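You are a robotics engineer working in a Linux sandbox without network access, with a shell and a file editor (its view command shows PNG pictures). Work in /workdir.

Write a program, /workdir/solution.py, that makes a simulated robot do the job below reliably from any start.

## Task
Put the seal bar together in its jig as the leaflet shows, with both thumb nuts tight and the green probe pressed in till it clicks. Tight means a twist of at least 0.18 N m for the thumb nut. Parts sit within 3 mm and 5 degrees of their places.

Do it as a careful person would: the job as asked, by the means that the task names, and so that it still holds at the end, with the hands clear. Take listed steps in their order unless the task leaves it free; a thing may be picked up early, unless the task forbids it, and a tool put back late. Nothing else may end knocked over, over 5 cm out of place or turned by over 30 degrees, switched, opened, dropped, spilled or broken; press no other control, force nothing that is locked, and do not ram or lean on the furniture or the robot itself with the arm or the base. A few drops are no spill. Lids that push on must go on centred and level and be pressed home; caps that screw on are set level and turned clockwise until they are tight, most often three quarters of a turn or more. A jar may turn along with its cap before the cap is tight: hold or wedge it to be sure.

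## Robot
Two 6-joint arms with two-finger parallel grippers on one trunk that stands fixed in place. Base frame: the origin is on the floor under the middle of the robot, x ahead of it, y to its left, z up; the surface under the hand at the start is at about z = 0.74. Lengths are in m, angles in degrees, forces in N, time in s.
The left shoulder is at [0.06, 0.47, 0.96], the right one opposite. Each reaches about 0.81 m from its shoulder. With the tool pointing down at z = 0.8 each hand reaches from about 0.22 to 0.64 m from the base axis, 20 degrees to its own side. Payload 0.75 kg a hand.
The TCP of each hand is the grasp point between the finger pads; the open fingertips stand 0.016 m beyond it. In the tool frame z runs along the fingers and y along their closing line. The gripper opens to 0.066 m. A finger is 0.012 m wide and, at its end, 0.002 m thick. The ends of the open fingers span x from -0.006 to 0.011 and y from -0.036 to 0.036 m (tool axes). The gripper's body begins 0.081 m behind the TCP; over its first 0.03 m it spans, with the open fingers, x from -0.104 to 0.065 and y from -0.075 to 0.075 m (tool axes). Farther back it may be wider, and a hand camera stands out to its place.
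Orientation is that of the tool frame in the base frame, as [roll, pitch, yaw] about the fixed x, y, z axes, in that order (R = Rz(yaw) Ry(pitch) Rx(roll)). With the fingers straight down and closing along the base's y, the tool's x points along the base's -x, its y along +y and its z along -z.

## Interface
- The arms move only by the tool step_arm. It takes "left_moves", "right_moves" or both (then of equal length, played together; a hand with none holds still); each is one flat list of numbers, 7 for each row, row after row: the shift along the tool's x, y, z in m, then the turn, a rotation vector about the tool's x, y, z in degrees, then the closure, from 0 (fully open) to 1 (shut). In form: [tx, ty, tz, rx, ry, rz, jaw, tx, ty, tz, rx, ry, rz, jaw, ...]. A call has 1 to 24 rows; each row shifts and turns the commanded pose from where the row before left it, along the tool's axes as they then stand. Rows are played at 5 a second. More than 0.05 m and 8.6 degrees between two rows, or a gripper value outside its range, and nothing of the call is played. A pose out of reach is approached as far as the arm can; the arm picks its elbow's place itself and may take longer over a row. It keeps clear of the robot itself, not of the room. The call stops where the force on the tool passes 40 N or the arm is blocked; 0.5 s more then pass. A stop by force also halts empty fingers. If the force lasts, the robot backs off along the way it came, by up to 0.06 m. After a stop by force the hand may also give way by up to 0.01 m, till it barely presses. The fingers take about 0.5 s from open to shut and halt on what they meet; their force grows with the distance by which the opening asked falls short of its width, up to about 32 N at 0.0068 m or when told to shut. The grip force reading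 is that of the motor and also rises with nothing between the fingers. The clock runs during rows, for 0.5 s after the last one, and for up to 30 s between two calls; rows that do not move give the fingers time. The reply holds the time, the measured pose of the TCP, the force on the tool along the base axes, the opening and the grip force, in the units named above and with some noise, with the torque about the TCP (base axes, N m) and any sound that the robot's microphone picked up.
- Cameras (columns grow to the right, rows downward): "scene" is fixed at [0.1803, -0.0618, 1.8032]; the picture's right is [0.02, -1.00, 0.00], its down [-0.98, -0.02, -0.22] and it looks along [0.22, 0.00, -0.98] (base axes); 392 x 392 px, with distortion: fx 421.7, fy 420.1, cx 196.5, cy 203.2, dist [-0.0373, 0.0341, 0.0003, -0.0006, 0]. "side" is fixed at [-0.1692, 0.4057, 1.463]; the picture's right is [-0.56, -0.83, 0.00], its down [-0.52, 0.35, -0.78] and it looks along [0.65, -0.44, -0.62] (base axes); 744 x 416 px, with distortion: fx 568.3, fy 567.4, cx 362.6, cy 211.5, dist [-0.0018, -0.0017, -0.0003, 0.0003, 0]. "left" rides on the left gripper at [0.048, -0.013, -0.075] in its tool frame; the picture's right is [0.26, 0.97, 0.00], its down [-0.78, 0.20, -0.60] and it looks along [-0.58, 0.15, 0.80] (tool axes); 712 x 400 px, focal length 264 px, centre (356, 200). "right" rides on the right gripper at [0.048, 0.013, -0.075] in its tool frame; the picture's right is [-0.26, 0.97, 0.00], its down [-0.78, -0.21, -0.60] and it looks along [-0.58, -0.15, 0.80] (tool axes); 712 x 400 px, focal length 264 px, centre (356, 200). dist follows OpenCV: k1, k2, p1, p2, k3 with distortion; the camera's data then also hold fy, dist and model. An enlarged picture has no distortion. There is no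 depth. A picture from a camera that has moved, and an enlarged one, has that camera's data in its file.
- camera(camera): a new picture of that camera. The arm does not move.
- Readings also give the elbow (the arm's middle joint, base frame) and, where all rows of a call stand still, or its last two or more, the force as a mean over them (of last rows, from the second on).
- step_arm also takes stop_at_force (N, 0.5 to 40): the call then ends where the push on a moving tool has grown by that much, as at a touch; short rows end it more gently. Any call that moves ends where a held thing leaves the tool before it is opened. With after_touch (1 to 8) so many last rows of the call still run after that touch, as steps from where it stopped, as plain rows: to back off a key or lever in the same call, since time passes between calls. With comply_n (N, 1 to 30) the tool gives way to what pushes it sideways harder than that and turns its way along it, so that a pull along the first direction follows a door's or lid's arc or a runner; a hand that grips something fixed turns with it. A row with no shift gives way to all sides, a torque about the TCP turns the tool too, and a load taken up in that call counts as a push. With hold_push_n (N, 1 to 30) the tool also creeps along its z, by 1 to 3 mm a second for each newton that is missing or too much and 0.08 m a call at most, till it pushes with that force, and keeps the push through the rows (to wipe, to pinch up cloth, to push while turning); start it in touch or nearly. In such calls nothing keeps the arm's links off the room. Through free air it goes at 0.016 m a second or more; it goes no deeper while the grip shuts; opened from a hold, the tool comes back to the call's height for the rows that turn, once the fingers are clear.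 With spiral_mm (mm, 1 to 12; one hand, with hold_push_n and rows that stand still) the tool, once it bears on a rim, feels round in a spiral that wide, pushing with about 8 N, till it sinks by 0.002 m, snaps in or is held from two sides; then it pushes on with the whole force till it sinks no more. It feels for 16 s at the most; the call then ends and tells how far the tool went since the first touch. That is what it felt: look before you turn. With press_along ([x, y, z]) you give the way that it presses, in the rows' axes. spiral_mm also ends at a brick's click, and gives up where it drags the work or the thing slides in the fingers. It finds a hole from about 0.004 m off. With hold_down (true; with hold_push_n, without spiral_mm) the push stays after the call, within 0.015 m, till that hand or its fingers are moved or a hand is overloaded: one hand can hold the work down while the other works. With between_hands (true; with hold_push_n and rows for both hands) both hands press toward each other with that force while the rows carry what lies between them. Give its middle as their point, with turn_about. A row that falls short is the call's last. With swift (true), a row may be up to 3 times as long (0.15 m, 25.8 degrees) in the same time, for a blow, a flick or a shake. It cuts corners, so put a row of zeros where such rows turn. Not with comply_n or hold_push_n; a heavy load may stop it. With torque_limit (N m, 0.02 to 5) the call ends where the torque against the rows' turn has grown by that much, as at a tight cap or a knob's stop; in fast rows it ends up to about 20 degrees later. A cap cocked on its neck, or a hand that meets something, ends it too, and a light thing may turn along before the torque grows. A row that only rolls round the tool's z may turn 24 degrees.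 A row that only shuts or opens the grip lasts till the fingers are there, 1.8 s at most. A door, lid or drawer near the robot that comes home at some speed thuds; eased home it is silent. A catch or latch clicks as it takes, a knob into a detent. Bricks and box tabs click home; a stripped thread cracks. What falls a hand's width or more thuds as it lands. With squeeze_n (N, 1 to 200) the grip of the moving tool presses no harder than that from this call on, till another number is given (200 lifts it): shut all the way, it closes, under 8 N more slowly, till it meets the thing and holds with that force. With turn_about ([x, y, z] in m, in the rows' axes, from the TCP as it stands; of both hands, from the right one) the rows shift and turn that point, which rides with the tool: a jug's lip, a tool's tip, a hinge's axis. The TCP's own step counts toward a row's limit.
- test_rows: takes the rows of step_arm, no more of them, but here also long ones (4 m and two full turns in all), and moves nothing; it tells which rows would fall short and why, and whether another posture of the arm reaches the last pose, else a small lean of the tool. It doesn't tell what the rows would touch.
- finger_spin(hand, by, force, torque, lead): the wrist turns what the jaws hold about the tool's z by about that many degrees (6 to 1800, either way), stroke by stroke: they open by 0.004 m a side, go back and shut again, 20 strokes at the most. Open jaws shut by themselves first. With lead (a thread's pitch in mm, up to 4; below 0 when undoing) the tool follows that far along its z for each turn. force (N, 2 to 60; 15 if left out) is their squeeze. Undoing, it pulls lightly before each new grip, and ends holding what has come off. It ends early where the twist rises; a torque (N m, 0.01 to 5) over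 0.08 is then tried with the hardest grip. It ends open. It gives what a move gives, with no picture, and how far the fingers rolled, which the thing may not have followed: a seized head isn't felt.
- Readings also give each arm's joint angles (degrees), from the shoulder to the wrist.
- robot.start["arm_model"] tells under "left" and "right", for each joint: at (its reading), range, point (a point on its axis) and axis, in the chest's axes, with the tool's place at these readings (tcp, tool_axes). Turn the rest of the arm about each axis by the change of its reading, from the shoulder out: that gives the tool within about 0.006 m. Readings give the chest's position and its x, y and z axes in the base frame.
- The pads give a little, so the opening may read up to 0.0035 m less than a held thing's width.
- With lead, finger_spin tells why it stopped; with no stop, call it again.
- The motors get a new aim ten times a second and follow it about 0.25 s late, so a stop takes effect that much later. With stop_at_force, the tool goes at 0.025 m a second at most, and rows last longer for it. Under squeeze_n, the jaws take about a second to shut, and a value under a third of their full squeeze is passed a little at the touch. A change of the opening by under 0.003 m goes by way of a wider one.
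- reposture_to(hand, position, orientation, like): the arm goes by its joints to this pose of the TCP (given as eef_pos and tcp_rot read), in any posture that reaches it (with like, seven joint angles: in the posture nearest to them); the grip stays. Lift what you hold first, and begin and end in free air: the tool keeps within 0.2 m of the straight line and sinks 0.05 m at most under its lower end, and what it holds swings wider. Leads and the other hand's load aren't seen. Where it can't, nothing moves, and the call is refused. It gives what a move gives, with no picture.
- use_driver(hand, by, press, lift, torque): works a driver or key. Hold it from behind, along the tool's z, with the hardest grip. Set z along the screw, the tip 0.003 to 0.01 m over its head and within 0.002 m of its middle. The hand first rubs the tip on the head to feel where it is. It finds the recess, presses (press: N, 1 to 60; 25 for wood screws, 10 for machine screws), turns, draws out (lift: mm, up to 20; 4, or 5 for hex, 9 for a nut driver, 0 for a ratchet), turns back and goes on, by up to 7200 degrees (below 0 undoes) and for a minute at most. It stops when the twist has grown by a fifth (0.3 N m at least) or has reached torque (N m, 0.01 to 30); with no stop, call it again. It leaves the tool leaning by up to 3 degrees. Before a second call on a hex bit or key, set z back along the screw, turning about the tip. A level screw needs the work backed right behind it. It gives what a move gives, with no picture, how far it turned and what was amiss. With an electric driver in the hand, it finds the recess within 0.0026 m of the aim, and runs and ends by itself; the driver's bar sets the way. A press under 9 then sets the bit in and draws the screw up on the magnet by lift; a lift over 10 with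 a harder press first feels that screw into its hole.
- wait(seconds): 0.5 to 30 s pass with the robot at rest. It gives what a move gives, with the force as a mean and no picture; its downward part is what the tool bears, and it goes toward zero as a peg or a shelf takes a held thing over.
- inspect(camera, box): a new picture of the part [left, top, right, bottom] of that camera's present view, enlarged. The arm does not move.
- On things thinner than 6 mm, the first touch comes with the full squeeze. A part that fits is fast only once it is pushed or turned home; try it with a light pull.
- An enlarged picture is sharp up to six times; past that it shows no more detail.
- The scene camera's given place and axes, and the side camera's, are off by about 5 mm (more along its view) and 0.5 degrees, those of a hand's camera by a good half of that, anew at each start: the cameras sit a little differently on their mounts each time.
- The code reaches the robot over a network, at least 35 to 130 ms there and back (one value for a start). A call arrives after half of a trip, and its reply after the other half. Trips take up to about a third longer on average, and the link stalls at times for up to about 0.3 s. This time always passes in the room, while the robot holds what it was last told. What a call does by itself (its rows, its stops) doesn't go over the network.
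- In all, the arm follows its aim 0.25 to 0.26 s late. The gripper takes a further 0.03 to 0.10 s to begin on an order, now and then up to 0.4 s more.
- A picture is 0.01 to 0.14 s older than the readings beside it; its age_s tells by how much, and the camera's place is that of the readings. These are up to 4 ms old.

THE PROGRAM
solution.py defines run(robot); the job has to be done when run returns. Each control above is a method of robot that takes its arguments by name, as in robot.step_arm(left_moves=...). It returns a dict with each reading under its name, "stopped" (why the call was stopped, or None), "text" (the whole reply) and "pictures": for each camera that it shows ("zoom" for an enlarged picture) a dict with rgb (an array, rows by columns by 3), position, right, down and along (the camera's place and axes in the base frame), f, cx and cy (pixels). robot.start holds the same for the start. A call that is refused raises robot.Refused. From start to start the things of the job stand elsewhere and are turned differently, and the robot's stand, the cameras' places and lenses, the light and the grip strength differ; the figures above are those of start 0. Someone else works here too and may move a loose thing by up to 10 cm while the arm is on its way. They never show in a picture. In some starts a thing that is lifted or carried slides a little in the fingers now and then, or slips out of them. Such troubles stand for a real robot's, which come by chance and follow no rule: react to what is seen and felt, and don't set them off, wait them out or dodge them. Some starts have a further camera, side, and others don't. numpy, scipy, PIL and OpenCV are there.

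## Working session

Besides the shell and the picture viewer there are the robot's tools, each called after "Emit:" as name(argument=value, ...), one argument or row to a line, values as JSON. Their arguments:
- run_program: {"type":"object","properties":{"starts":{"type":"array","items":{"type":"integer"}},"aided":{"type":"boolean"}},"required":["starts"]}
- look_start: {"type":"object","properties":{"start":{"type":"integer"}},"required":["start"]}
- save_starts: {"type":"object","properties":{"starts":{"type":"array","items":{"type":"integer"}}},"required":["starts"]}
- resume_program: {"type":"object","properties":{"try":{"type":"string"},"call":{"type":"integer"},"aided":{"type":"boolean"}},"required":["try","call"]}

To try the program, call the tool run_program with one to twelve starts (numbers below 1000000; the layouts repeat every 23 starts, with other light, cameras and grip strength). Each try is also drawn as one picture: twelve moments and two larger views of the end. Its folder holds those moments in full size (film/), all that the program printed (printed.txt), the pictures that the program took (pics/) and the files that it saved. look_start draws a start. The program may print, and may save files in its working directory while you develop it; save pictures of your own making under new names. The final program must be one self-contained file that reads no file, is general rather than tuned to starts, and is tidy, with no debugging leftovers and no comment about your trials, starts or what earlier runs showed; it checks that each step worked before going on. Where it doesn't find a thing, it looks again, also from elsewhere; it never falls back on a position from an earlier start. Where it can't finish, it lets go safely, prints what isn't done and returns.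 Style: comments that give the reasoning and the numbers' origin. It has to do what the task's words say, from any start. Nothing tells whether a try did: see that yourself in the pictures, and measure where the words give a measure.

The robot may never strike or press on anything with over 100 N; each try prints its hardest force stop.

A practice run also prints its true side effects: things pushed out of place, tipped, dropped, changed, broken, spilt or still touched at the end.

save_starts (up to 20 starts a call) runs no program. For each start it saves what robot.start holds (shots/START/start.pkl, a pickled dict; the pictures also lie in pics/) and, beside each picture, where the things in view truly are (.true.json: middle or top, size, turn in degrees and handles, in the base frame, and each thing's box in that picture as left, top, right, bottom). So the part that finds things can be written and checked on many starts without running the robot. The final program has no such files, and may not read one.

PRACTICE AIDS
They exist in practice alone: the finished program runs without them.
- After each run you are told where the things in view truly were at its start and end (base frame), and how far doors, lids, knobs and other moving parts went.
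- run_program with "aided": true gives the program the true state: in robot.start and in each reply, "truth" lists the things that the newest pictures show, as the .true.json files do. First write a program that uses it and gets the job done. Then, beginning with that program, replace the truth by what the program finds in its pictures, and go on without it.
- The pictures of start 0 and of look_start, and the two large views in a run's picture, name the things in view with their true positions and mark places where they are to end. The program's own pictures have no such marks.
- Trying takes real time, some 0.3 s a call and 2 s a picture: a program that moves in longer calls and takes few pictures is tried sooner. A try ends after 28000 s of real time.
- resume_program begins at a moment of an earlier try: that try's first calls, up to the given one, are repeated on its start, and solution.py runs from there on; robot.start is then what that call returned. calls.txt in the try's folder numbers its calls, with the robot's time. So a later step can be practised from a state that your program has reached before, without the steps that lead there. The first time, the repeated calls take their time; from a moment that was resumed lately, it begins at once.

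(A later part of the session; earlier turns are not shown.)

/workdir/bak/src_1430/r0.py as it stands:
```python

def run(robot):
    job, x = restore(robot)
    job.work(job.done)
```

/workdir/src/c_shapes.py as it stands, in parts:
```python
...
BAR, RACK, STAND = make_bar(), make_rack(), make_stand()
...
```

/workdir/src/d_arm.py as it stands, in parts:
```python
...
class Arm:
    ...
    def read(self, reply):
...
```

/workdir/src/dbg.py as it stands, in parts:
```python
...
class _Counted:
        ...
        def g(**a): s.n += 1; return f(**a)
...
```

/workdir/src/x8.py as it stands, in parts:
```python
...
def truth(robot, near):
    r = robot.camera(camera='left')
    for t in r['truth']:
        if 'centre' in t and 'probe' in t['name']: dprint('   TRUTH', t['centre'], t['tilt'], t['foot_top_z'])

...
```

```bash
cd /workdir; cat src/e_bench.py src/f_eyes.py src/g_plan.py
```

```text
# ---------------------------------------------------------------- the bench

# The plan of the bench, in cells of 1 mm: rows along x, columns along y.
CORNER = np.array([0.1, -0.7])
GRID = np.dstack(np.mgrid[:820, :1400]) * MM + CORNER


def cells(points):
    """Row and column of the plan under each point."""
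    index = np.clip(np.rint((points[..., :2] - CORNER) / MM), 0, np.array(GRID.shape[:2]) - 1)
    return tuple(np.moveaxis(index.astype(int), -1, 0))


def disc(radius):
    return cv2.getStructuringElement(cv2.MORPH_ELLIPSE, (2 * radius + 1, 2 * radius + 1))


def wider_than(mask, radius):
    """The parts of a mask into which a disc of that radius fits."""
    core = cv2.distanceTransform(mask.astype(np.uint8), cv2.DIST_L2, 5) > radius
    return cv2.distanceTransform((~core).astype(np.uint8), cv2.DIST_L2, 5) <= radius + 1


def plan_view(shots, height):
    """The colours that the pictures show, laid on a level plane so high above the bench."""
    points = np.dstack([GRID[::2, ::2], np.full(GRID[::2, ::2].shape[:2], TABLE + height)])
    plan = np.full(points.shape[:2], UNSEEN, np.uint8)
    for shot in shots:
        plan = np.where(plan == UNSEEN, shot.plan(points), plan)
    return plan.repeat(2, 0).repeat(2, 1)


def candidates(shape, rest, shots, yaws, count=4):
    """The poses on the bench, the likeliest first, at which the shape's patches lie on their
    colours.  rest is its pose over the point of the bench top that it stands on."""
    points, colour = apply(rest, shape.patches[:, :3]), shape.patches[:, 3].astype(int)
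    own = np.flatnonzero(colour != BLUE)
    plan = plan_view(shots, points[own, 2].mean())
    suits = np.stack([cv2.blur(SUITS[c][plan], (3, 3)) for c in range(len(SUITS))])
    # Only where its innermost patch fits, on things much smaller than the leaflet.
    key = own[norm(points[own, :2], axis=1).argmin()]
    likely = (suits[colour[key]] > 0.7) & ~wider_than(plan != BLUE, 75)
    where = GRID[::3, ::3][likely[::3, ::3]]
    if len(where) == 0:
        return []
    scores = np.array([suits[(colour, *cells(where[:, None] + ((points - points[key]) @ rot(EZ, yaw).T)[:, :2]))]
                       .mean(1) for yaw in yaws])
    found = []
    while len(found) < count and scores.max() > 0.62:
        turn, k = np.unravel_index(scores.argmax(), scores.shape)
        R = rot(EZ, yaws[turn])
        found.append(frame(np.r_[where[k] - (R @ points[key])[:2], TABLE], R) @ rest)
        scores[:, norm(where - where[k], axis=1) < 20 * MM] = 0
    return found


class Relief:
    """How high things stand on the bench, for keeping the hand and its load clear of them."""

    def __init__(self, heights):
        self.heights, self.grown = heights, {}

    def plus(self, solids):
        heights = self.heights.copy()
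        for solid in solids:
            (top, left), (bottom, right) = np.transpose(cells(np.array([solid.corners.min(0), solid.corners.max(0)])))
            area = np.s_[top:bottom + 1, left:right + 1]
            roofs = solid.planes[solid.planes[:, 2] > 0.02]
            z = (-(GRID[area] @ roofs[:, :2].T + roofs[:, 3]) / roofs[:, 2]).min(-1)
            inside = solid.distance(np.dstack([GRID[area], z])) < 0.5 * MM
            heights[area] = np.where(inside, np.maximum(z, heights[area]), heights[area])
        return Relief(heights)

    def clearance(self, poses, points, radius):
        """For each pose, how high its lowest point is over whatever lies within radius mm of it."""
        if radius not in self.grown:
            self.grown[radius] = cv2.dilate(self.heights, disc(radius))
        placed = points @ poses[..., :3, :3].swapaxes(-1, -2) + poses[..., None, :3, 3]
        return (placed[..., 2] - self.grown[radius][cells(placed)]).min(-1)


def relief(shots, bar, known):
    """The relief of all but the known solids, and the free part of the bench.  What is not
    blue stands on the bench, and its width tells its height: the plate's thin rest is 10 mm
    high, the leaflet and the bin behind the bar are walls, and anything between gets 48 mm."""
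    plan, eye = plan_view(shots, 0), shots[0].pose[:3, 3]
    explained = np.zeros_like(plan)
    for solid in known:
        rays = solid.corners - eye
        shadow = np.vstack([eye + rays * (TABLE - eye[2]) / rays[:, 2:], solid.corners])
        cv2.fillConvexPoly(explained, cv2.convexHull(np.transpose(cells(shadow)[::-1]).astype(np.int32)), 1)
    other = np.isin(plan, (BRASS, BROWN, GREEN, LIGHT)) & (GRID[..., 0] > 0.21) & (cv2.dilate(explained, disc(4)) == 0)
    heights = np.full(plan.shape, TABLE, np.float32)
    heights[wider_than(other, 3.2)] = TABLE + 11 * MM
    heights[wider_than(other, 11.5)] = TABLE + 48 * MM
    heights[wider_than(other & (GRID[..., 0] > bar[0, 3]), 35)] = TABLE + 0.27
    # The floor is blue too, so only what lies near the bar counts as free bench.
    near = (abs(GRID - bar[:2, 3]) < (0.21, 0.42)).all(-1)
    free = near & ~wider_than(plan != BLUE, 3.2) & (explained == 0)
    return Relief(heights).plus([DECK]), free


# ---------------------------------------------------------------- the cameras

class Eyes:
    """The scene camera and the hands' cameras, all tied to the bar."""

    def __init__(self, robot, arms):
        self.robot, self.arms, self.start = robot, arms, robot.start["pictures"]
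        self.scene_pose = camera_pose(self.start["scene"])
        self.tint, self.rng = {}, np.random.default_rng(0)

    def pose(self, camera):
        arm = self.arms.get(camera)
        return arm.pose @ arm.mount if arm else self.scene_pose

    def shot(self, camera, box=None):
        """A new picture of the whole view or of a part; enlarging takes out the distortion."""
        rows, columns = self.start[camera]["rgb"].shape[:2]
        box = [0, 0, columns, rows] if box is None else [float(b) for b in box]
        picture = self.robot.inspect(camera=camera, box=box)["pictures"]["zoom"]
        if camera not in self.tint:
            self.tint[camera] = bench_tint(picture["rgb"])
        if camera in self.arms:
            self.arms[camera].track(picture)
        screens = [s for arm in self.arms.values() for s in arm.solids(whole=arm.name != camera)]
        return Shot(picture, self.pose(camera), self.tint[camera], screens)

    def close_up(self, camera, points, margin=10 * MM):
        """A picture enlarged, up to six times, to the points and a margin round them."""
        view = self.start[camera]
        size = np.array(view["rgb"].shape[1::-1])
        local = apply(inv(self.pose(camera)), points)
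        local = local[local[:, 2] > 0.02]
        if len(local) == 0:
            return self.shot(camera)
        uv = view["f"] * local[:, :2] / local[:, 2:] + [view["cx"], view["cy"]]
        border = view["f"] * margin / local[:, 2].mean()
        low, high = np.clip(uv.min(0) - border, 0, size), np.clip(uv.max(0) + border, 0, size)
        half = size * max(1 / 6, ((high - low) / size).max()) / 2
        middle = np.clip((low + high) / 2, half, size - half)
        return self.shot(camera, np.r_[middle - half, middle + half])

    def overview(self):
        """The scene camera's view in four quarters."""
        size = np.array(self.start["scene"]["rgb"].shape[1::-1])
        return [self.shot("scene", np.r_[corner, corner + 0.52 * size])
                for corner in 0.48 * size * np.array([[0, 0], [0, 1], [1, 0], [1, 1]])]

    def find_bar(self):
        """The bar's pose; the scene camera's is corrected to agree with it."""
        for guess in candidates(BAR, frame(), self.overview(), range(0, 360, 4), 2):
            shot = self.close_up("scene", apply(guess, BAR.patches[:, :3]))
            bar = locate(BAR, guess, [shot], spread((5, 5, 0.01), (0.01, 0.01, 3))).pose
            fit = locate(BAR, bar, [shot], spread(5, 0.5), self.scene_pose[:3, 3])
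            if fit.share > 0.45:
                self.scene_pose = bar @ inv(fit.pose) @ self.scene_pose
                return bar
        raise Trouble("the seal bar is not in view")

    def find_fingertips(self, arm):
        """Measure how the hand's camera sits against the fingers.  The known opening gives the scale."""
        arm.grip(0.04, 4)
        tips = fingertips(arm.gap)
        shot = self.close_up(arm.name, apply(arm.pose, tips.edges[:, :3]), 6 * MM)
        shot.pose, shot.screens = arm.mount, []
        fit = max((match_edges(tips, frame((x * MM, y * MM, 0)), frame(), [shot], spread(3, 0.1), np.zeros(3), [],
                               (3, 2, 1.5, 1, 0.7, 0.5, 0.3)) for x in (-4, 0, 4) for y in (-4, 0, 4)),
                  key=lambda fit: fit.found)
        if fit.share > 0.8:
            arm.mount = inv(fit.pose) @ arm.mount
        arm.grip(WIDEST)
        return fit.share > 0.8

    def sight(self, arm, stack, bar, load=(), detail=None, guide=None):
        """Let the hand's camera tell from the bar where the hand truly is.  Returns its pictures,
        tied to the bar and last to the guide, a piece of it: one of the whole and one of the
        detail; none if it can't make the bar out."""
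        shots = [self.close_up(arm.name, apply(bar, BAR.patches[:, :3]), 4 * arm.pose_doubt()[:3].max() + 5 * MM)]
        shots += [] if detail is None else [self.close_up(arm.name, detail, 20 * MM)]
        hand = arm.pose
        fit = locate(stack, bar, shots, 1.3 * arm.pose_doubt(), hand[:3, 3], load)
        if fit.share < 0.45 or fit.found < 80:
            return []
        for shot in shots:
            shot.pose = bar @ inv(fit.pose) @ shot.pose
        arm.learn(bar @ inv(fit.pose) @ hand, fit.cov)
        if guide:
            fit = match_edges(guide, bar, bar, shots[-1:], spread(0.6, 0.01), bar[:3, 3],
                              stack.solids_at(bar) + load, (1.5, 1, 0.7, 0.5))
            shots[-1].pose = bar @ inv(fit.pose) @ shots[-1].pose
        return shots

    def lookout(self, arm, shape, pose, stack, bar, ground):
        """The pose from which a hand's camera sees the bar well and adds most to what the scene
        camera sees of a part over it, keeping well clear of the other arm."""
        other = [s for a in self.arms.values() if a is not arm for s in a.solids()]
        solids, load, prior = stack.solids_at(bar), shape.solids_at(pose), np.diag(spread(1.5, 1.5) ** -2)
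        known = prior + 0.3 * View(self.start["scene"], self.scene_pose, other).information(shape, pose, solids)
        point = 0.6 * pose[:3, 3] + 0.4 * apply(bar, [0, 0, 0.02])
        azimuth = heading(point - shoulder(arm.side))
        poses = np.array([arm.looking_at(point, azimuth + aside, tilt, roll, distance) for aside, tilt, roll, distance
                          in product(range(-75, 76, 15), (15, 30, 45), (-40, 0, 40), (0.25, 0.3, 0.35))])
        poses = poses[arm.room(arm.joints_for(poses)) > 5]
        poses = poses[ground.clearance(poses, skin(fingers(WIDEST) + GRIPPER, 15), 25) > 30 * MM]
        if len(poses) == 0:
            raise Trouble("there is no room to look from")
        lever = np.r_[1, 1, 1, [np.ptp(shape.edges[:, :3], axis=0).max() / 3] * 3]

        def doubt(T):
            view = View(self.start[arm.name], T @ arm.mount, other + [s.at(T) for s in fingers(WIDEST)])
            cov = inv(known + view.information(shape, pose, solids)) + inv(prior + view.information(stack, bar, load))
            return np.diag(cov) @ lever ** 2 * (0.2 + norm(view.pose[:3, 3] - point))
        return min(self.rng.permutation(poses)[:90], key=doubt)


# ---------------------------------------------------------------- how to hold things

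class Kind:
    """A kind of part.  It is pinched across its x, and seats are its places in the bar's frame."""

    def __init__(self, name, shape, width, rest, yaws, seats, above, turns, grips, costs, shallower=0, fall=0, proud=0):
        self.name, self.shape, self.width = name, shape, width * MM
        self.yaws = yaws                        # the ways it may point on the bench
        self.rest = frame(rest * MM * EZ)       # as it lies on the bench
        self.seats = [frame(np.array(seat[:3]) * MM, rot(EX, seat[3])) for seat in seats]
        self.above = above * MM                 # over its seat by this much, it touches nothing
        self.turns = frame(R=np.array(turns))   # those that leave it looking the same
        self.shallower = shallower * MM         # how much higher it may be pinched
        self.fall = fall * MM                   # from how high it may be let go
        self.proud = proud * MM                 # how high it stands till it is turned or pressed home
        self.skin = skin(shape.solids, 6)
        body = np.array([apply(grip, BODY) for grip in grips])
        apart = np.min([solid.distance(body).min(1) for solid in shape.solids], axis=0) > 4 * MM
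        self.grips, self.costs = np.array(grips)[apart], np.array(costs)[apart]


def pinches(places, height, lowest, leans, rolls, off_centre):
    """Poses of the tool in a part's frame, and their costs.  The tool leans about the closing
    line and aims at (0, place, height); the lower corner of a fingertip gets down to lowest."""
    grips, costs = [], []
    for place, lean, roll in product(places, leans, rolls):
        R = rot(EX, lean) @ leaning(90, 0, roll)
        beyond = (height - lowest - 5 * abs(np.sin(rad(lean)))) / np.cos(rad(lean))
        grips.append(frame((np.array([0, place, height]) + R[:, 2] * (beyond - 16)) * MM, R))
        costs.append(off_centre * abs(place) + (lean / 25) ** 2)
    return grips, costs


BODY = skin(GRIPPER, 12)
LEANS, HALF_TURN = range(-56, 57, 4), [np.eye(3), rot(EZ, 180)]
# The fingers cannot follow a heater into its groove, so it rolls the last millimetres by itself.
HEATER = Kind("heater", make_heater(), 12.5, 7.3, range(0, 360, 3), [(x, -14.5, BAR_TOP, 0) for x in (GROOVE_X, -GROOVE_X)], 12,
              [rot(EY, a) for a in range(0, 360, 6)], *pinches(range(-30, 46, 10), 0, -4, LEANS, (0, 180), 0.15), fall=9)
CLAMP = Kind("clamp", make_slab(16, LIGHT), 54, 0, range(0, 180, 3), [(0, 0, BAR_TOP, 0)], STUD_TOP - BAR_TOP,
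             HALF_TURN, *pinches(range(-48, 49, 6), 10, 2, LEANS, (0,), 0.4), shallower=7, fall=10)
PLATE = Kind("plate", make_slab(10, BROWN), 54, 0, range(0, 180, 3), [(0, 0, CLAMP_TOP, 0)], STUD_TOP - CLAMP_TOP,
             HALF_TURN, *pinches(range(-48, 49, 6), 7, 1.5, LEANS, (0,), 0.2), shallower=2.5, fall=4)
NUT = Kind("nut", make_nut(), 27.3, 0, [0], [(0, y, PLATE_TOP, 0) for y in (STUD_Y, -STUD_Y)], STUD_TOP - PLATE_TOP,
           [rot(EZ, a) for a in range(0, 360, 10)], *pinches((0,), 13, 4, LEANS, (0,), 0), shallower=5, proud=6)
# The probe lies down but goes in upright, so the tool leans toward its tip both times.
PROBE = Kind("probe", make_probe(), 18, 9, range(0, 360, 6), [(0, 0, PLATE_TOP + 19, 90)], 33,
             [rot(EY, a) for a in range(0, 360, 10)], *pinches((2,), 0, -6.5, LEANS, (0, 180), 0), shallower=5.7, proud=14)


def hand_room(poses, opening, ground):
    """For poses of the hand: by how much it must be raised for the fingers to clear the
    ground, and a mark for the room that the whole hand then has (minus infinity: too little)."""
    points = skin(fingers(opening), 5)
    raised = np.maximum(0, 0.9 * MM - ground.clearance(poses, points, 1))
    poses = shifted(poses, np.outer(raised, EZ))
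    mark = 4 * (ground.clearance(poses, points, 5) > 0) + np.clip(ground.clearance(poses, BODY, 12) / MM, -10, 16) / 3
    return raised, np.where(ground.clearance(poses, BODY, 5) > 3 * MM, mark, -np.inf)


def rate(arm, kind, grips, pose, ground, opening, give, heights=(0, 0.03)):
    """For each grip of a part at this pose: the mark of the best way to hold it so, and the
    tool's pose then.  The tool may stay higher by give, and must reach the two heights above it."""
    tools = pose @ kind.turns @ grips[:, None]
    marks = np.full(tools.shape[:2], -np.inf)
    fit = (tools[..., 2, 2] < -0.2) & (abs(tools[..., 2, 1]) < (0.7 if kind is HEATER else 0.35))
    if fit.any():
        room = np.minimum(*(arm.room(arm.joints_for(shifted(tools[fit], up * EZ))) for up in heights))
        fit[fit], room = room > 0, room[room > 0]
    if fit.any():
        raised, mark = hand_room(tools[fit], opening, ground)
        # One finger lower than the other, or the hand held higher, makes the grip less sure.
        mark += 2.5 * np.sqrt(np.minimum(room, 14)) - 12 * abs(tools[fit][:, 2, 1]) - raised / MM
        marks[fit] = np.where(raised <= give, mark, -np.inf)
        tools[fit] = shifted(tools[fit], np.outer(raised, EZ))
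    return marks.max(1), tools[np.arange(len(tools)), marks.argmax(1)]


def rate_place(arm, kind, grips, target, ground):
    return rate(arm, kind, grips, target, ground, kind.width + 5 * MM, max(kind.fall, kind.proud),
                (kind.fall, kind.above + 5 * MM))


class Move:
    """One arm taking a part from the tool pose pick, with the fingers so far open, to a target."""

    def __init__(self, mark, arm, pick, opening, target):
        self.mark, self.arm, self.pick, self.opening, self.target = mark, arm, pick, opening, target


def plan_move(arms, kind, pose, target, ground):
    """The best move of a part to the target in one grip, or None."""
    moves = []
    for arm in arms:
        there = rate_place(arm, kind, kind.grips, target, ground)[0] - kind.costs
        good = np.argsort(-there)[:min(120, np.isfinite(there).sum())]
        for spare, cost in ((12, 0), (6, 5)) if len(good) else ():
            opening = min(WIDEST, kind.width + spare * MM)
            here, picks = rate(arm, kind, kind.grips[good], pose, ground, opening, kind.shallower)
            marks = here + there[good] - cost
            if np.isfinite(marks.max()):
                moves.append(Move(marks.max(), arm, picks[marks.argmax()], opening, target))
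    return max(moves, key=lambda move: move.mark, default=None)


def can_take(arms, kind, pose, ground):
    opening = min(WIDEST, kind.width + 6 * MM)
    return any(np.isfinite(rate(arm, kind, kind.grips, pose, ground, opening, kind.shallower)[0].max()) for arm in arms)


def spots(kind, free, seat):
    """Poses on free parts of the bench; first those in front of the bar, where both arms reach."""
    room = cv2.distanceTransform(free.astype(np.uint8), cv2.DIST_L2, 5) * MM
    found = []
    for (x, y), yaw in product(GRID[::30, ::30][room[::30, ::30] > 0.03], [a for a in kind.yaws if a % 30 == 0]):
        T = frame((x, y, TABLE), rot(EZ, yaw)) @ kind.rest
        if room[cells(apply(T, kind.skin))].min() > 20 * MM:
            found.append(T)
    return sorted(found, key=lambda T: norm(T[:2, 3] - (min(0.4, seat[0, 3] - 0.12), 0.5 * seat[1, 3])))


def plan_detour(arms, kind, pose, seat, ground, free):
    """A move to a place on the bench from which some arm can bring the part to its seat."""
    found = []
    for spot in spots(kind, free, seat)[:250] if can_take(arms, kind, pose, ground) else ():
        first = plan_move(arms, kind, pose, spot, ground)
        second = first and plan_move(arms, kind, spot, seat, ground)
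        if second:
            found.append((first.mark + second.mark, first))
            if len(found) == 6:
                break
    return max(found, key=lambda f: f[0])[1] if found else None


def plan_stroke(arms, seat, ground):
    """The arm and the tool's poses for the longest clockwise stroke round a nut on this seat.
    Few studs can be reached from straight above, so the leaning hand swings round the stud."""
    turns, strokes = frame(seat[:3, 3], spin(EZ, rad(np.arange(360, -360, -4)))), []
    for arm, grip, cost in ((arm, *pair) for arm in arms for pair in zip(*pinches((0,), 15, 6, LEANS, (0,), 0))):
        tools = turns @ grip
        fit = np.minimum(*(arm.room(arm.joints_for(shifted(tools, up * EZ))) for up in (0, 0.02))) > 2
        fit[fit] = ground.clearance(tools[fit], BODY, 12) > 8 * MM
        ends = np.flatnonzero(np.diff(np.r_[0, fit, 0])).reshape(-1, 2)
        strokes += [(min(last - first, 46) - cost, arm, tools[first:last][:46]) for first, last in ends if last - first > 6]
    if not strokes:
        raise Trouble("no hand can turn it")
    return max(strokes, key=lambda stroke: stroke[0])[1:]


def plan_press(arms, point, ground):
    """The arm and the most upright pose that put the lower corner of the shut fingertips on a point."""
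    leaned = [rot(EX, lean) @ leaning(90, 0) for lean in LEANS]
    leaned = np.array([frame(R=R) @ frame(np.array([np.clip(40 * R[2, 0], -4, 4), 0, -16]) * MM) for R in leaned])
    tools = (frame(point, spin(EZ, rad(np.arange(0, 360, 10)))) @ leaned[:, None]).reshape(-1, 4, 4)
    marks = np.clip(ground.clearance(tools, BODY, 12) / MM, 0, 40) / 8 - 40 * tools[:, 2, 2]
    presses = []
    for arm in arms:
        # To press hard, the soft arm must aim some 40 mm below what it touches.
        room = np.minimum(*(arm.room(arm.joints_for(shifted(tools, up * EZ))) for up in (-0.04, 0.03)))
        presses += [(mark, arm, tool) for mark, tool in zip((marks + np.minimum(room, 10))[room > 0], tools[room > 0])]
    if not presses:
        raise Trouble("no hand can press it")
    return max(presses, key=lambda press: press[0])[1:]
```

```bash
cd /workdir; sed -n 1,300p src/h_job.py
```

```text
# ---------------------------------------------------------------- the job

RACK_SEAT = 20 * MM                             # height of a heater's axis in the rack
STROKE_OPENING = 0.04


class Part:
    """A part that is not on its seat yet.  It must rise so far to be clear of what it lies on."""

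    def __init__(self, kind, pose, rise=25 * MM):
        self.kind, self.pose, self.rise = kind, pose, rise

    def solids(self):
        return self.kind.shape.solids_at(self.pose)


class Load:
    """A part in a hand; held is its pose in the tool's frame."""

    def __init__(self, arm, kind, held):
        self.arm, self.kind, self.held = arm, kind, held

    @property
    def pose(self):
        return self.arm.pose @ self.held

    def tool_for(self, pose, up=0):
        return shifted(pose, up * EZ) @ inv(self.held)


def ray_up(shot, T):
    """The step toward the camera that raises a thing by 1."""
    ray = shot.pose[:3, 3] - T[:3, 3]
    return ray / ray[2]


def on_bench(kind, pose, up=EZ):
    """One camera judges depth badly; but no part reaches below the bench top."""
    return shifted(pose, max(0, TABLE - apply(pose, kind.skin)[:, 2].min()) * up)


def standing_off(tool):
    """From here the hand's camera sees what the fingers would pinch at the tool pose."""
    return shifted(tool, 25 * MM * EZ - 30 * MM * tool[:3, 2])


class Job:
    def __init__(self, robot):
        self.robot = robot
        self.arms = [Arm(robot, name) for name in ("left", "right")]
        self.eyes = Eyes(robot, {arm.name: arm for arm in self.arms})
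        self.unplaced = [(kind, seat) for kind in (HEATER, CLAMP, PLATE, NUT, PROBE) for seat in kind.seats]
        self.stack = BAR                        # the bar with all that is on it
        self.standing = []                      # a nut or the probe that is on it but not yet home
        self.bar = self.free = None
        self.fixtures = {}                      # the poses of the rack and the stand
        self.loose = []
        self.load = None
        self.at_bar = None                      # where the part in work was last known over the bar
        self.stray = None                       # that part, if it lies on the bar but not on its seat
        # Till the bench has been seen, all on it is taken to be a hand's width high.
        self.bench = Relief(np.full(GRID.shape[:2], TABLE + 0.1, np.float32))

    # -- what lies where

    def solids(self, *but):
        if self.bar is None:
            return []
        fixed = [solid for shape, pose in self.fixtures.items() for solid in shape.solids_at(pose)]
        loose = [solid for part in self.loose if part not in but for solid in part.solids()]
        return self.stack.solids_at(self.bar) + self.standing + fixed + loose

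    def ground(self, *but):
        return self.bench.plus(self.solids(*but))

    def misfit(self, kind, target, pose):
        """How a part lies against its target, whichever way round: mm and degrees in the bar's axes."""
        target, pose = inv(self.bar) @ target, inv(self.bar) @ pose
        miss = min((offset(target @ turn, pose) for turn in kind.turns), key=lambda miss: norm(miss[3:]))
        return np.r_[miss[:3] / MM, deg(miss[3:]) * [1, kind is not HEATER, kind not in (NUT, PROBE)]]

    def other(self, arm):
        return self.arms[arm is self.arms[0]]

    def parked(self, arm):
        return norm(arm.pose[:3, 3] - (0.27, -0.47 * arm.side, 1.03)) < 0.04

    def park(self, *arms):
        """Take hands out of the scene camera's view of the parts, the higher one first."""
        for arm in sorted(arms, key=lambda arm: -arm.pose[2, 3]):
            if not self.parked(arm):
                ground = self.ground().plus(self.other(arm).solids() * (self.bar is not None))
                arm.travel(frame((0.27, -0.47 * arm.side, 1.03), leaning(0, 0)), ground, pace=35)

    def find(self, kind, count, camera, shots):
        """Add parts of a kind that lie on the bench to the loose ones, till there are so many."""
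        for guess in candidates(kind.shape, kind.rest, shots, kind.yaws, count + 7):
            found = [part for part in self.loose if part.kind is kind]
            if len(found) >= count:
                break
            if kind is HEATER and RACK in self.fixtures and norm((guess - self.fixtures[RACK])[:2, 3]) < 0.06:
                guess = shifted(guess, (RACK_SEAT - kind.rest[2, 3]) * ray_up(shots[0], guess))
            if min(s.distance(np.r_[guess[:2, 3], TABLE + 5 * MM]) for s in BAR.solids_at(self.bar)) < 2 * MM:
                continue
            shot = self.eyes.close_up(camera, apply(guess, kind.shape.patches[:, :3]))
            # The plate often leans on a rest.
            sigma = spread((4, 4, 0.5), (7, 7, 3)) if kind is PLATE else spread((3, 3, 0.1), (0.1, 0.1, 3))
            fit = locate(kind.shape, shifted(guess, 4 * MM * ray_up(shot, guess) * (kind is PLATE)), [shot], sigma)
            new = all(norm((fit.pose - part.pose)[:3, 3]) > 12 * MM for part in found)
            if new and fit.share > (0.25 if kind is PROBE else 0.48):
                self.loose.append(Part(kind, on_bench(kind, fit.pose, ray_up(shot, fit.pose))))

    def survey(self):
        """Find the parts that are still to go on, and what else stands in the way."""
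        self.park(*self.arms)
        shots = self.eyes.overview()
        self.fixtures = {}
        for shape in RACK, STAND:
            fits = [locate(shape, guess, shots, spread((3, 3, 0.1), (0.1, 0.1, 3)))
                    for guess in candidates(shape, frame(), shots, range(0, 180, 4), 3)]
            for fit in sorted(fits, key=lambda fit: fit.found)[-1:]:
                if fit.share > 0.45:
                    self.fixtures[shape] = fit.pose
        kinds = [kind for kind, _ in self.unplaced]
        self.loose = [self.stray] if self.stray else []
        for kind in dict.fromkeys(kinds):
            self.find(kind, kinds.count(kind), "scene", shots)
        self.bench, self.free = relief(shots, self.bar, self.solids())
        dprint('SURVEY', [(p.kind.name, ((p.pose - self.bar)[:3, 3] / MM).round().tolist()) for p in self.loose])

    def look_round(self, kind):
        """Seek a part with the hands' cameras, where the scene camera does not see it."""
        for arm, (ahead, aside) in product(self.arms, ((0.06, 0.05), (0, 0.28), (-0.14, 0.1))):
            point = self.bar[:3, 3] + (ahead, -aside * arm.side, 0)
            pose = arm.looking_at(point, heading(point - shoulder(arm.side)), 25, 0, 0.3)
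            if all(part.kind is not kind for part in self.loose) and arm.room(arm.joints_for(pose)) > 0:
                self.park(self.other(arm))
                arm.opening = WIDEST
                arm.travel(pose, self.ground())
                self.find(kind, 1, arm.name, [self.eyes.shot(arm.name)])

    def begin(self):
        """Find everything, and let each arm learn its errors by looking at the bar from several
        postures, the first ones well clear of everything."""
        self.park(*self.arms)
        if self.bar is None:
            self.bar = self.eyes.find_bar()
        self.survey()
        middle, ground = apply(self.bar, [0, -0.014, 0.03]), self.ground()
        for arm in self.arms:
            azimuth, tips_found = heading(middle - shoulder(arm.side)), False
            for aside, tilt, roll, distance in ((0, 30, 0, 0.3), (0, 30, 0, 0.24), (30, 45, 0, 0.22), (-25, 40, 60, 0.2),
                                                (30, 35, 140, 0.2), (30, 35, -140, 0.2), (-20, 30, -70, 0.2)):
                pose = arm.looking_at(middle, azimuth + aside * arm.side, tilt, roll, distance)
                if arm.room(arm.joints_for(pose)) > 0:
                    arm.travel(pose, ground)
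                    tips_found = tips_found or self.eyes.find_fingertips(arm)
                    dprint('TIPS', arm.name, tips_found, (arm.mount - arm.given_mount)[:3, 3] * 1e3)
                    self.eyes.sight(arm, self.stack, self.bar)
            self.park(arm)
            if len(arm.sightings) < 2 or not tips_found:
                raise Trouble("the " + arm.name + " hand's camera does not make out the bar and the fingers")

    # -- picking up

    def plan(self, parts, seat, direct):
        """The part to take next and its move: if direct, to the seat where one grip gets it
        there; else to a better place on the bench."""
        plans = [(plan_move(self.arms, p.kind, p.pose, seat, self.ground(p)), p) for p in parts if direct]
        if not any(move for move, _ in plans):
            plans = [(plan_detour(self.arms, p.kind, p.pose, seat, self.ground(p), self.free), p) for p in parts]
        if not any(move for move, _ in plans):
            raise Trouble("no hand can take it" if parts else "it is not in view")
        return max((plan for plan in plans if plan[0]), key=lambda plan: plan[0].mark)

    def approach(self, parts, seat, direct):
        """Bring a hand over one of the parts, and measure that part with the hand's camera."""
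        for _ in range(4):
            move, part = self.plan(parts, seat, direct)
            arm, kind, expected = move.arm, part.kind, part.pose
            self.park(self.other(arm))
            arm.opening = move.opening
            arm.travel(standing_off(move.pick), self.ground())
            shot = self.eyes.close_up(arm.name, apply(expected, kind.skin), 15 * MM)
            tilt = 6 if kind is PLATE else 0.7
            fit = locate(kind.shape, expected, [shot], spread((4, 4, 3 if kind is PLATE else 1.5), (tilt, tilt, 3)),
                         solids=self.solids(part))
            if fit.share < 0.45:
                raise Trouble("it is no longer where it was")
            part.pose = on_bench(kind, fit.pose, ray_up(shot, fit.pose) / 2)
            move.pick = part.pose @ inv(expected) @ move.pick
            # The room round the fingers was judged for the expected pose.
            if (abs(offset(expected, part.pose)) < spread((6, 6, 2.5), (2, 2, 5))).all():
                return move, part
            part.pose = on_bench(kind, part.pose)
        raise Trouble("it does not lie still")

    def pick(self, parts, seat, direct=True):
        """Pinch one of the parts and lift it.  Returns where it is to go."""
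        move, part = self.approach(parts, seat, direct)
        arm, kind = move.arm, part.kind
        dprint('MOVE', kind.name, arm.name, round(move.mark), 'direct' if move.target is seat else move.target[:3, 3], deg(arm.joints_for(move.pick)).round(), inv(part.pose) @ move.pick[:, 3])
        arm.settle(shifted(move.pick, 20 * MM * EZ), 1.5)
        arm.move(move.pick, 5, free=False)
        arm.settle(move.pick, 1.2)
        arm.relax()
        dprint('   at pick', show(move.pick, arm.pose), arm.upthrust)
        held = inv(arm.pose) @ part.pose
        arm.grip(0, 5)
        dprint('   gap', arm.gap, 'held', held[:3, 3] * 1e3)
        if not -4.5 * MM < arm.gap - kind.width < 2 * MM:
            raise Trouble("the fingers missed it")
        self.loose.remove(part)
        self.stray = None if part is self.stray else self.stray
        self.load = Load(arm, kind, shifted(held, -held[1, 3] * EY))
        arm.move(shifted(arm.pose, part.rise * EZ), 5)
        self.look_at_load()
        return move.target

    def feel_load(self):
        if self.load.arm.gap < self.load.kind.width - 4.5 * MM:
            raise Trouble("it slipped out")

    def look_at_load(self):
        """Measure the part in the fingers: it can slide between the pads and swivel on them."""
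        arm, kind = self.load.arm, self.load.kind
        self.feel_load()
        shot = self.eyes.close_up(arm.name, apply(self.load.pose, kind.skin))
        shot.pose = arm.mount
        fits = []
        for slide, swivel in ((2, 4), (5, 12)):
            if not fits or fits[0].share < 0.6:
                sigma = spread((slide, 0.7, slide), (1.5, swivel, 1.5))
                fits.append(locate(kind.shape, self.load.held, [shot], sigma, 10 * MM * EZ))
        self.load.held = max(fits, key=lambda fit: fit.found).pose

    # -- putting down

    def carry(self, target):
        """Bring the load over the target.  Returns the lowest pose to which the hand can take it."""
        load, ground = self.load, self.ground()
        marks, tools = rate_place(load.arm, load.kind, inv(load.held)[None], target, ground)
        dprint('   place mark', marks, 'raised', (tools[0] @ load.held - target)[2, 3] * 1e3)
        if not np.isfinite(marks[0]):
            raise Trouble("it cannot be set down as it is held")
        goal = tools[0] @ load.held
        up = target[2, 3] + load.kind.above + 12 * MM - goal[2, 3]
        load.arm.travel(load.tool_for(goal, up), ground, apply(load.held, load.kind.skin), pace=15)
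        self.look_at_load()
        return goal

    def let_go(self, arm):
        """Open the fingers a little and draw them away, first straight up."""
        self.load = None
        arm.relax()
        arm.grip(min(WIDEST, arm.gap + 8 * MM), 4)
        there = arm.pose
        for pose in shifted(there, 25 * MM * EZ), standing_off(there):
            if arm.room(arm.line(pose)).min() > -3:
                arm.move(pose, 6)

    def put_down(self, spot):
        """Lay the load on the bench."""
        goal, load = self.carry(spot), self.load
        load.arm.settle(load.tool_for(goal, 10 * MM), 2)
        load.arm.sink(load.tool_for(goal, -5 * MM), 4)
        self.let_go(load.arm)

    def lay_down(self):
        """Be rid of the load: level if the grip allows it, else as it hangs in the upright hand."""
        arm, kind, held, ground = self.load.arm, self.load.kind, self.load.held, self.ground()
        places = spots(kind, self.free, self.bar)
        for spot in places:
            if np.isfinite(rate_place(arm, kind, inv(held)[None], spot, ground)[0][0]):
                return self.put_down(spot)
        points = np.vstack([apply(held, kind.skin), skin(fingers(arm.gap), 5)])
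        for spot in places:
            tool = frame(spot[:3, 3], leaning(heading(spot[:3, 3] - shoulder(arm.side)), 10))
            tool = shifted(tool, -ground.clearance(tool, points, 1) * EZ)
            if arm.room(arm.joints_for(tool)) > 3:
                arm.travel(shifted(tool, 20 * MM * EZ), ground, points, pace=15)
                arm.sink(tool, 4)
                return self.let_go(arm)
        raise Trouble("there is no place to lay it down")

    def make_room(self):
        """Move those parts now that the growing stack would put out of the hands' reach."""
        for _ in range(len(self.unplaced)):
            self.survey()
            stack, doomed = [], []
            for kind, seat in self.unplaced:
                doomed += [(part, self.bar @ seat) for part in self.loose if part.kind is kind
                           and not can_take(self.arms, kind, part.pose, self.ground(part).plus(stack))
                           and can_take(self.arms, kind, part.pose, self.ground(part))]
                stack += kind.shape.solids_at(self.bar @ seat)
            if not doomed:
                return
            self.put_down(self.pick([doomed[0][0]], doomed[0][1], direct=False))
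```

```bash
cd /workdir; sed -n 300,600p src/h_job.py; cat src/dbg.py src/r0.py build.sh res.sh
```

```text
            self.put_down(self.pick([doomed[0][0]], doomed[0][1], direct=False))

    # -- fitting a part to the bar

    def watch(self, watcher, kind, pose):
        """Bring a free hand to where it sees a part at the bar."""
        ground = self.ground().plus(self.other(watcher).solids() + kind.shape.solids_at(pose))
        watcher.opening = WIDEST
        watcher.travel(self.eyes.lookout(watcher, kind.shape, pose, self.stack, self.bar, ground), ground)
        watcher.relax()

    def look_at_bar(self, kind, pose):
        """Pictures of a part at the bar, from the scene camera and the hands that are out."""
        points, load = apply(pose, kind.skin), kind.shape.solids_at(pose)
        # The plate has play on the studs, so the stud or hole itself has the last word.
        guide = self.stack.around(self.unplaced[0][1][:3, 3], 5 * MM) if kind.proud else None
        shots = []
        for arm in self.arms:
            if not self.parked(arm):
                far = norm(arm.pose[:3, 3] - pose[:3, 3]) > 0.09
                shots += self.eyes.sight(arm, self.stack, self.bar, load, points if far and guide else None, guide)[-1:]
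        if not shots:
            raise Trouble("the hands' cameras do not make out the bar")
        return shots + [self.eyes.close_up("scene", points)]

    def measure(self, kind, poses, shots, doubt):
        """Measure a part at the bar, to be expected within so many mm and degrees of one of the poses."""
        fits = []
        for wider, pose in product((1, 3), poses):
            if wider == 1 or max(fit.share for fit in fits) < 0.5:
                sigma = wider * spread(doubt, doubt)
                fits.append(locate(kind.shape, pose, shots, sigma, solids=self.stack.solids_at(self.bar)))
        return max(fits, key=lambda fit: fit.found)

    def measure_load(self):
        """Measure the load against the bar.  Returns by how much it is not where it was thought."""
        load = self.load
        load.arm.relax()
        self.feel_load()
        shots = self.look_at_bar(load.kind, load.pose)
        fit, thought = self.measure(load.kind, [load.pose], shots, 1.5), load.pose
        if fit.share < 0.35:
            raise Trouble("the cameras do not make it out in the hand")
        load.held, self.at_bar = inv(load.arm.pose) @ fit.pose, fit.pose
        return norm((fit.pose - thought)[:3, 3])

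    def lower(self, goal, left, enough):
        """Lower the load till it is within enough of its goal.  Where it catches on an edge it is
        lifted a little and tried again, each time to another side; the holes have 1 mm of play."""
        arm = self.load.arm
        for aside in [0 * EX, 0 * EX, *0.9 * ring(EZ, 4), *1.9 * ring(EZ, 6)]:
            aim = shifted(self.load.tool_for(goal), MM * aside)
            arm.settle(shifted(aim, (left + 2.5 * MM) * EZ), 0.5)
            left = arm.sink(aim, 3)
            self.feel_load()
            if left < enough:
                return True
            dprint('   CAUGHT', left * 1e3)
        return False

    def insert(self, target):
        """Set the load on its seat, and let go once the cameras show it there."""
        load = self.load
        arm, kind = load.arm, load.kind
        for _ in range(3):
            goal = self.carry(target)
            self.at_bar = load.pose
            clear = target[2, 3] + kind.above - goal[2, 3]
            self.watch(self.other(arm), kind, load.pose)
            for up in (9, 4, 4, 4):
                arm.settle(load.tool_for(goal, clear + up * MM), 1)
                moved = self.measure_load()
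                dprint('   over', self.misfit(kind, target, load.pose).round(1))
                if up == 4 and moved < 1.5 * MM:
                    break
            checkpoint(self, kind.name + '_over')
            lowest = max((goal - target)[2, 3], kind.proud - MM)
            goal, enough = shifted(target, lowest * EZ), max(kind.proud, kind.fall) + 2.5 * MM - lowest
            if self.lower(goal, target[2, 3] + kind.above - goal[2, 3], enough):
                # Studs and holes guide the others.  A heater falls free, and has 1 mm of play lengthwise.
                for _ in range(4 if kind is HEATER else 1):
                    self.measure_load()
                    miss = self.misfit(kind, target, load.pose)
                    dprint('   before release', miss.round(1))
                    bounds = (1.5, 0.6, 12, 2, 2, 1.2) if kind is HEATER else (3, 3, (lowest + enough) / MM + 2, 6, 6, 3)
                    if (abs(miss) < bounds).all():
                        return self.let_go(arm)
                    if kind is HEATER:
                        arm.settle(load.tool_for(goal, (load.pose - goal)[2, 3] + MM), 0.5)
            arm.move(shifted(arm.pose, (target[2, 3] + kind.above + 12 * MM - load.pose[2, 3]) * EZ), 5)
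            self.park(self.other(arm))
            self.look_at_load()
        raise Trouble("it does not go on")

    def seated(self, kind, target):
        """Measure a part that no hand holds.  Returns its pose if it is on its seat, where it may
        still stand proud.  Before it is given up, it is looked at from two more sides."""
        expected = [shifted(target, up * EZ) for up in {kind.proud, 0}]
        for look in range(3):
            out = [arm for arm in self.arms if not self.parked(arm)]
            if look or len(out) < 2:
                far = max(out, key=lambda arm: norm((arm.pose - target)[:3, 3]), default=self.arms[int(target[1, 3] < 0)])
                self.watch(self.other(far) if len(out) == 1 else far, kind, expected[0])
            shots = self.look_at_bar(kind, shifted(target, kind.proud / 2 * EZ))
            fit = self.measure(kind, expected, shots, 2)
            miss = self.misfit(kind, shifted(target, kind.proud / 2 * EZ), fit.pose)
            dprint('SEATED', kind.name, self.misfit(kind, target, fit.pose).round(1), round(fit.share, 2))
            # Only its height tells that a part is off its stud, for sideways one view may err by 3 mm.
            bounds = (2, 5, 4.5, 4, 4, 1.8) if kind is HEATER else (4.5, 4.5, kind.proud / 2 / MM + 3.5, 4, 4, 3)
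            if fit.share > 0.42 and (abs(miss) < bounds).all():
                return fit.pose
            fit = max(fit, self.measure(kind, [self.at_bar], shots, 3), key=lambda fit: fit.found)
            if fit.share > 0.55 and look:
                break
        self.at_bar, self.standing = None, []
        if fit.share > 0.5:
            self.stray = Part(kind, fit.pose, max(25 * MM, target[2, 3] + kind.above + 5 * MM - fit.pose[2, 3]))
        raise Trouble("it is not on its seat")

    def fetch(self, kind, target):
        """Bring a part to its seat, by way of the bench where one grip will not do."""
        for _ in range(5):
            self.survey()
            self.look_round(kind)
            parts = [self.stray] if self.stray else [part for part in self.loose if part.kind is kind]
            destination = self.pick(parts, target)
            if destination is target:
                return self.insert(target)
            self.put_down(destination)
        raise Trouble("no grip gets it to the bar")

    def fit_next(self):
        """Put the next part on the bar, and work on it till the cameras show it all the way down."""
        kind, seat = self.unplaced[0]
        target = self.bar @ seat
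        if self.at_bar is None:
            self.fetch(kind, target)
        worked = not kind.proud
        for _ in range(5):
            pose = self.seated(kind, target)
            miss = self.misfit(kind, target, pose)
            if worked and miss[2] + (90 * abs(rad(miss[3])) if kind is HEATER else 0) < 2.2:
                self.stack, self.standing, self.at_bar = self.stack.plus(kind.shape, seat), [], None
                del self.unplaced[0]
                return
            self.standing = kind.shape.solids_at(pose if kind is HEATER else shifted(target, miss[2] * MM * EZ))
            checkpoint(self, kind.name + '_standing')
            if kind is HEATER:
                self.draw_in(pose, miss[1])
            elif kind is NUT:
                self.tighten(target)
            else:
                self.press(shifted(target, miss[2] * MM * EZ), kind)
            self.standing, worked = [], True
        raise Trouble("it does not go all the way down")

    # -- turning and pressing home

    def touch(self, point):
        """Set shut fingertips on a point on top of the standing part."""
        ground = self.ground()
        arm, tool = plan_press(self.arms, point, ground)
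        self.park(self.other(arm))
        arm.opening = 0
        arm.travel(shifted(tool, 25 * MM * EZ), ground)
        self.eyes.sight(arm, self.stack, self.bar, self.standing)
        arm.settle(shifted(tool, 5 * MM * EZ), 1)
        arm.sink(shifted(tool, -4 * MM * EZ), 2)
        return arm, tool

    def draw_in(self, pose, miss):
        """A heater that misses its seat lengthwise by 1 mm has its ceramic end high; a fingertip draws it in."""
        arm, _ = self.touch(apply(pose, [0, 0.014, 0]) + 6.25 * MM * EZ)
        arm.move(shifted(arm.pose, -(miss + 2 * np.sign(miss)) * MM * self.bar[:3, 1] - 5 * MM * EZ), 1, free=False)
        arm.move(shifted(arm.pose, 30 * MM * EZ), 5)

    def feel_twist(self, arm, path):
        """Turn the nut slowly, 4 degrees at a time, and return the greatest twist that it bore.
        The same steps with open fingers show the joints' own friction.  The fingers open while
        still wound up, for a hand that springs back would undo the nut."""
        readings = []
        for opening in (STROKE_OPENING, 0):
            arm.retrace(path)
            arm.follow(path[1:2], 25)
            arm.grip(opening, 4)
            readings.append([])
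            for k, q in enumerate(path[2:12]):
                arm.follow([q], 25, free=False)
                readings[-1].append(arm.twist - (readings[0][k] if opening == 0 else 0))
                if opening == 0 and readings[1][-1] > 0.36:
                    break
        dprint('   twist', np.round(readings[0], 2), np.round(readings[1], 2))
        arm.grip(STROKE_OPENING, 4)
        return max(readings[1])

    def tighten(self, target):
        """Run a nut down its six turns of 1 mm, stroke by stroke, till it bears 0.27 N m:
        the 0.18 asked for and twice the readings' scatter."""
        ground = self.ground()
        arm, tools = plan_stroke(self.arms, target, ground)
        dprint('STROKE', arm.name, len(tools) * 4, deg(arm.joints_for(tools[[0, -1]])).round().tolist())
        self.park(self.other(arm))
        arm.opening = STROKE_OPENING
        for tool in tools[-1], tools[0]:
            arm.travel(shifted(tool, 30 * MM * EZ), ground)
            self.eyes.sight(arm, self.stack, self.bar, self.standing)
        arm.move(shifted(tools[0], 2 * MM * EZ), 5)
        arm.settle(tools[0], 1.5)
        path, turns = arm.joints_for(tools), 0
        while True:
            arm.grip(0)
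            if not -4.5 * MM < arm.gap - NUT.width < 2 * MM:
                raise Trouble("the fingers missed the nut")
            dprint('      from', show(tools[0], arm.pose))
            # Friction lets the hand stray 5 mm upward, which would lift a nut whose thread has not yet taken.
            stopped = arm.follow(path[1:], 25, free=False, bear=4 if turns < 1.5 else 0, torque_limit=0.3)
            turns += 4 * arm.index_on(path) / 360
            dprint('   stroke', round(turns, 2), arm.twist, arm.gap, show(tools[-1], arm.pose), bool(stopped))
            arm.grip(STROKE_OPENING)
            if (stopped or turns > 6.5) and self.feel_twist(arm, path) > 0.27:
                return self.let_go(arm)
            if turns > 9:
                raise Trouble("the nut does not get tight")
            turns += 0.1 * bool(stopped)
            arm.retrace(path)

    def press(self, pose, kind):
        """Press a part down from above.  The probe snaps home at about 10 N; in the pinch it
        would swivel and jam."""
        arm, tool = self.touch(np.r_[pose[:2, 3], apply(pose, kind.skin)[:, 2].max()] + (kind is not PROBE) * 0.015 * pose[:3, 1])
        arm.heard = ""
        while arm.upthrust < (32 if kind is PROBE and "snap" not in arm.heard else 16) and arm.pose[2, 3] > tool[2, 3] - 25 * MM:
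            if arm.push(tool, 1.5) or deg(abs(arm.aim - arm.q).max()) > 9:
                break
            dprint('   push', show(tool, arm.pose), arm.upthrust)
        arm.move(shifted(tool, 25 * MM * EZ), 5)

    # -- the whole

    def withdraw(self):
        """Lay down what a hand holds, and take both hands away."""
        load = self.load
        if load and load.arm.gap > load.kind.width - 4.5 * MM:
            if self.at_bar is not None:
                top = (self.bar @ self.unplaced[0][1])[2, 3] + load.kind.above + 12 * MM
                load.arm.move(shifted(load.arm.pose, max(0, top - load.pose[2, 3]) * EZ), 5)
                self.at_bar = None
            self.park(self.other(load.arm))
            self.lay_down()
        self.load = None
        for arm in self.arms:
            if arm.pose[2, 3] < TABLE + 0.14:
                self.let_go(arm)
        self.park(*self.arms)

    def attempt(self, name, step, tries=8):
        for tried in range(tries):
            try:
                if tried:
                    self.withdraw()
                step()
                return True
            except (Trouble, self.robot.Refused) as trouble:
                print(f"While {name}: {trouble}")
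                checkpoint(self, 'trouble')
        return False

    def work(self):
        going = self.attempt("finding the parts", self.begin) and self.attempt("making room", self.make_room)
        while going and self.unplaced:
            checkpoint(self, 'left%d' % len(self.unplaced))
            going = self.attempt("fitting the " + self.unplaced[0][0].name, self.fit_next)
        self.attempt("taking the hands away", self.withdraw)
        print("The seal bar is put together." if going else "Not fitted: " + ", ".join(kind.name for kind, _ in self.unplaced))


def run(robot):
    Job(robot).work()

# ---- development only
import pickle, time as _time
def show(A, B): return (offset(A, B) * [1e3, 1e3, 1e3, 57.3, 57.3, 57.3]).round(1)
_LOG = []
import builtins as _b
_OUT = open('dbg.txt', 'w')
def dprint(*a): _b.print(*a, file=_OUT); _OUT.flush()
def print(*a): _b.print(*a); dprint('##', *a)
_shot0 = Eyes.shot
def _shot(self, camera, box=None):
    s = _shot0(self, camera, box); s.index = len(_LOG); s.camera = camera
    _LOG.append(dict(camera=camera, pose=s.pose.copy(), tint=self.tint[camera], screens=[(x.corners, x.planes) for x in s.screens], fits=[],
                     arms={n: (a.pose, a.q, a.gap, a.mount, a.errors) for n, a in self.arms.items()}))
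    return s
Eyes.shot = _shot
_locate0 = locate
def _name(shape):
    if len(shape.edges) > len(BAR.edges): return 'BAR'
    for k, v in globals().items():
        if v is shape or getattr(v, 'shape', None) is shape: return k
    return '?'
def locate(shape, T, shots, sigma, pivot=None, solids=()):
    f = _locate0(shape, T, shots, sigma, pivot, solids)
    o = offset(T, f.pose)
    dprint('   fit', _name(shape), [(s.camera, s.index) for s in shots], f.found, round(f.share, 2), 'moved', (o[:3] * 1e3).round(1), deg(o[3:]).round(1),
          'sd', (np.sqrt(np.diag(f.cov)) * [1e3, 1e3, 1e3, 57, 57, 57]).round(1))
    for s in shots: _LOG[s.index]['fits'].append(dict(name=_name(shape), T0=T, T=f.pose, sigma=sigma, pivot=pivot, pose=s.pose.copy(), share=f.share, group=[x.index for x in shots],
                                                      solids=[(x.corners, x.planes) for x in solids]))
    return f
_CALLS = []
_play0 = Arm.play
def _play(self, aims, **k):
    q0 = self.q; r = _play0(self, aims, **k)
    _CALLS.append(dict(name=self.name, q0=q0, aim=self.aim, q=self.q, edges=np.array([self.lead(self.q,-np.ones(6)),self.lead(self.q,np.ones(6))]), pose=self.pose, n=len(aims), text=self.reply['text'], stopped=r))
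    if r: dprint('   STOP', self.name, r)
    odd = [l for l in self.reply['text'].split('\n') if not l.startswith(('left', 'right', 'chest', 'clock'))]
    if odd: dprint('   REPLY', self.reply['clock'], odd)
    return r
Arm.play = _play
np.set_printoptions(suppress=True, linewidth=200, precision=4)
import io, zlib, base64
def _shared(): return {k: v for k, v in globals().items() if isinstance(v, (Kind, Shape))}
class _Counted:
    def __init__(s, robot, n=0): s._r, s.n, s.start = robot, n, robot.start; s.Refused = robot.Refused
    def __getattr__(s, k):
        f = getattr(s._r, k)
        def g(**a): s.n += 1; return f(**a)
        return g
def checkpoint(job, label, extra=None):
    ids = {id(v): k for k, v in _shared().items()}; robot = job.eyes.robot; ids[id(robot)] = 'robot'
    class P(pickle.Pickler):
        def persistent_id(s, o):
            if id(o) in ids: return ids[id(o)]
            if isinstance(o, type) and globals().get(o.__name__) is o and o.__name__ in ('Job', 'Arm', 'Eyes', 'Relief', 'Part', 'Shape', 'Solid', 'Move', 'Load'): return o.__name__
            if isinstance(o, np.ndarray) and o.dtype == np.uint8 and o.ndim == 3: return 'rgb%d,%d' % o.shape[:2]
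    job.bench.grown = {}
    f = io.BytesIO(); P(f).dump((job, extra, robot.n)); open('cp_%s_%d.bin' % (label, robot.n), 'wb').write(zlib.compress(f.getvalue()))
    dprint('CHECKPOINT', label, robot.n, 'clock', max(a.reply['clock'] for a in job.arms))
def restore(robot):
    class U(pickle.Unpickler):
        def persistent_load(s, k): return robot if k == 'robot' else np.zeros((*eval(k[3:]), 3), np.uint8) if k.startswith('rgb') else globals()[k]
    job, extra, robot.n = U(io.BytesIO(zlib.decompress(base64.b64decode(STATE)))).load()
    return job, extra
_run0 = run
def run(robot):
    robot = _Counted(robot)
    try: _run0(robot)
    except Exception:
        import traceback; print(traceback.format_exc()[-400:])
    finally: pickle.dump((_LOG, _CALLS), open('log.pkl', 'wb'))

def run(robot):
    job, x = restore(robot)
    job.begin = job.make_room = lambda: None
    job.work()
#!/bin/bash
# build.sh [extra files]: core modules + extras -> solution.py
cd /workdir; cat src/a_geo.py src/b_vision.py src/c_shapes.py src/d_arm.py src/e_bench.py src/f_eyes.py src/g_plan.py src/h_job.py $(for f in "$@"; do echo src/$f.py; done) > solution.py; python3 -c "exec(open('/workdir/solution.py').read())"
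#!/bin/bash
# res.sh CHECKPOINT.bin experiment : build a solution.py that resumes from a checkpoint
cd /workdir; echo "STATE='$(base64 -w0 $1)'" > src/state.py; ./build.sh state $2 dbg
```

```bash
cd /workdir; python3 - <<'E'
import re
s=open('src/dbg.py').read()
s=s.replace("        def g(**a): s.n += 1; return f(**a)\n","        def g(**a):\n            s.n += 1; r = f(**a)\n            if k == 'inspect' and r.get('truth'): _TRUTH.append((s.n, len(_LOG), r['truth']))\n            return r\n")
s=s.replace("_CALLS = []","_CALLS = []; _TRUTH = []")
s=s.replace("    finally: pickle.dump((_LOG, _CALLS), open('log.pkl', 'wb'))","    finally: pickle.dump((_LOG, _CALLS), open('log.pkl', 'wb')); pickle.dump(_TRUTH, open('truth.pkl', 'wb'))")
open('src/dbg.py','w').write(s)
E
./build.sh dbg
df -h /workdir | tail -1; du -sh runs
```

```text
/dev/vda        252G  2.1G   80G   3% /
535M	runs
```

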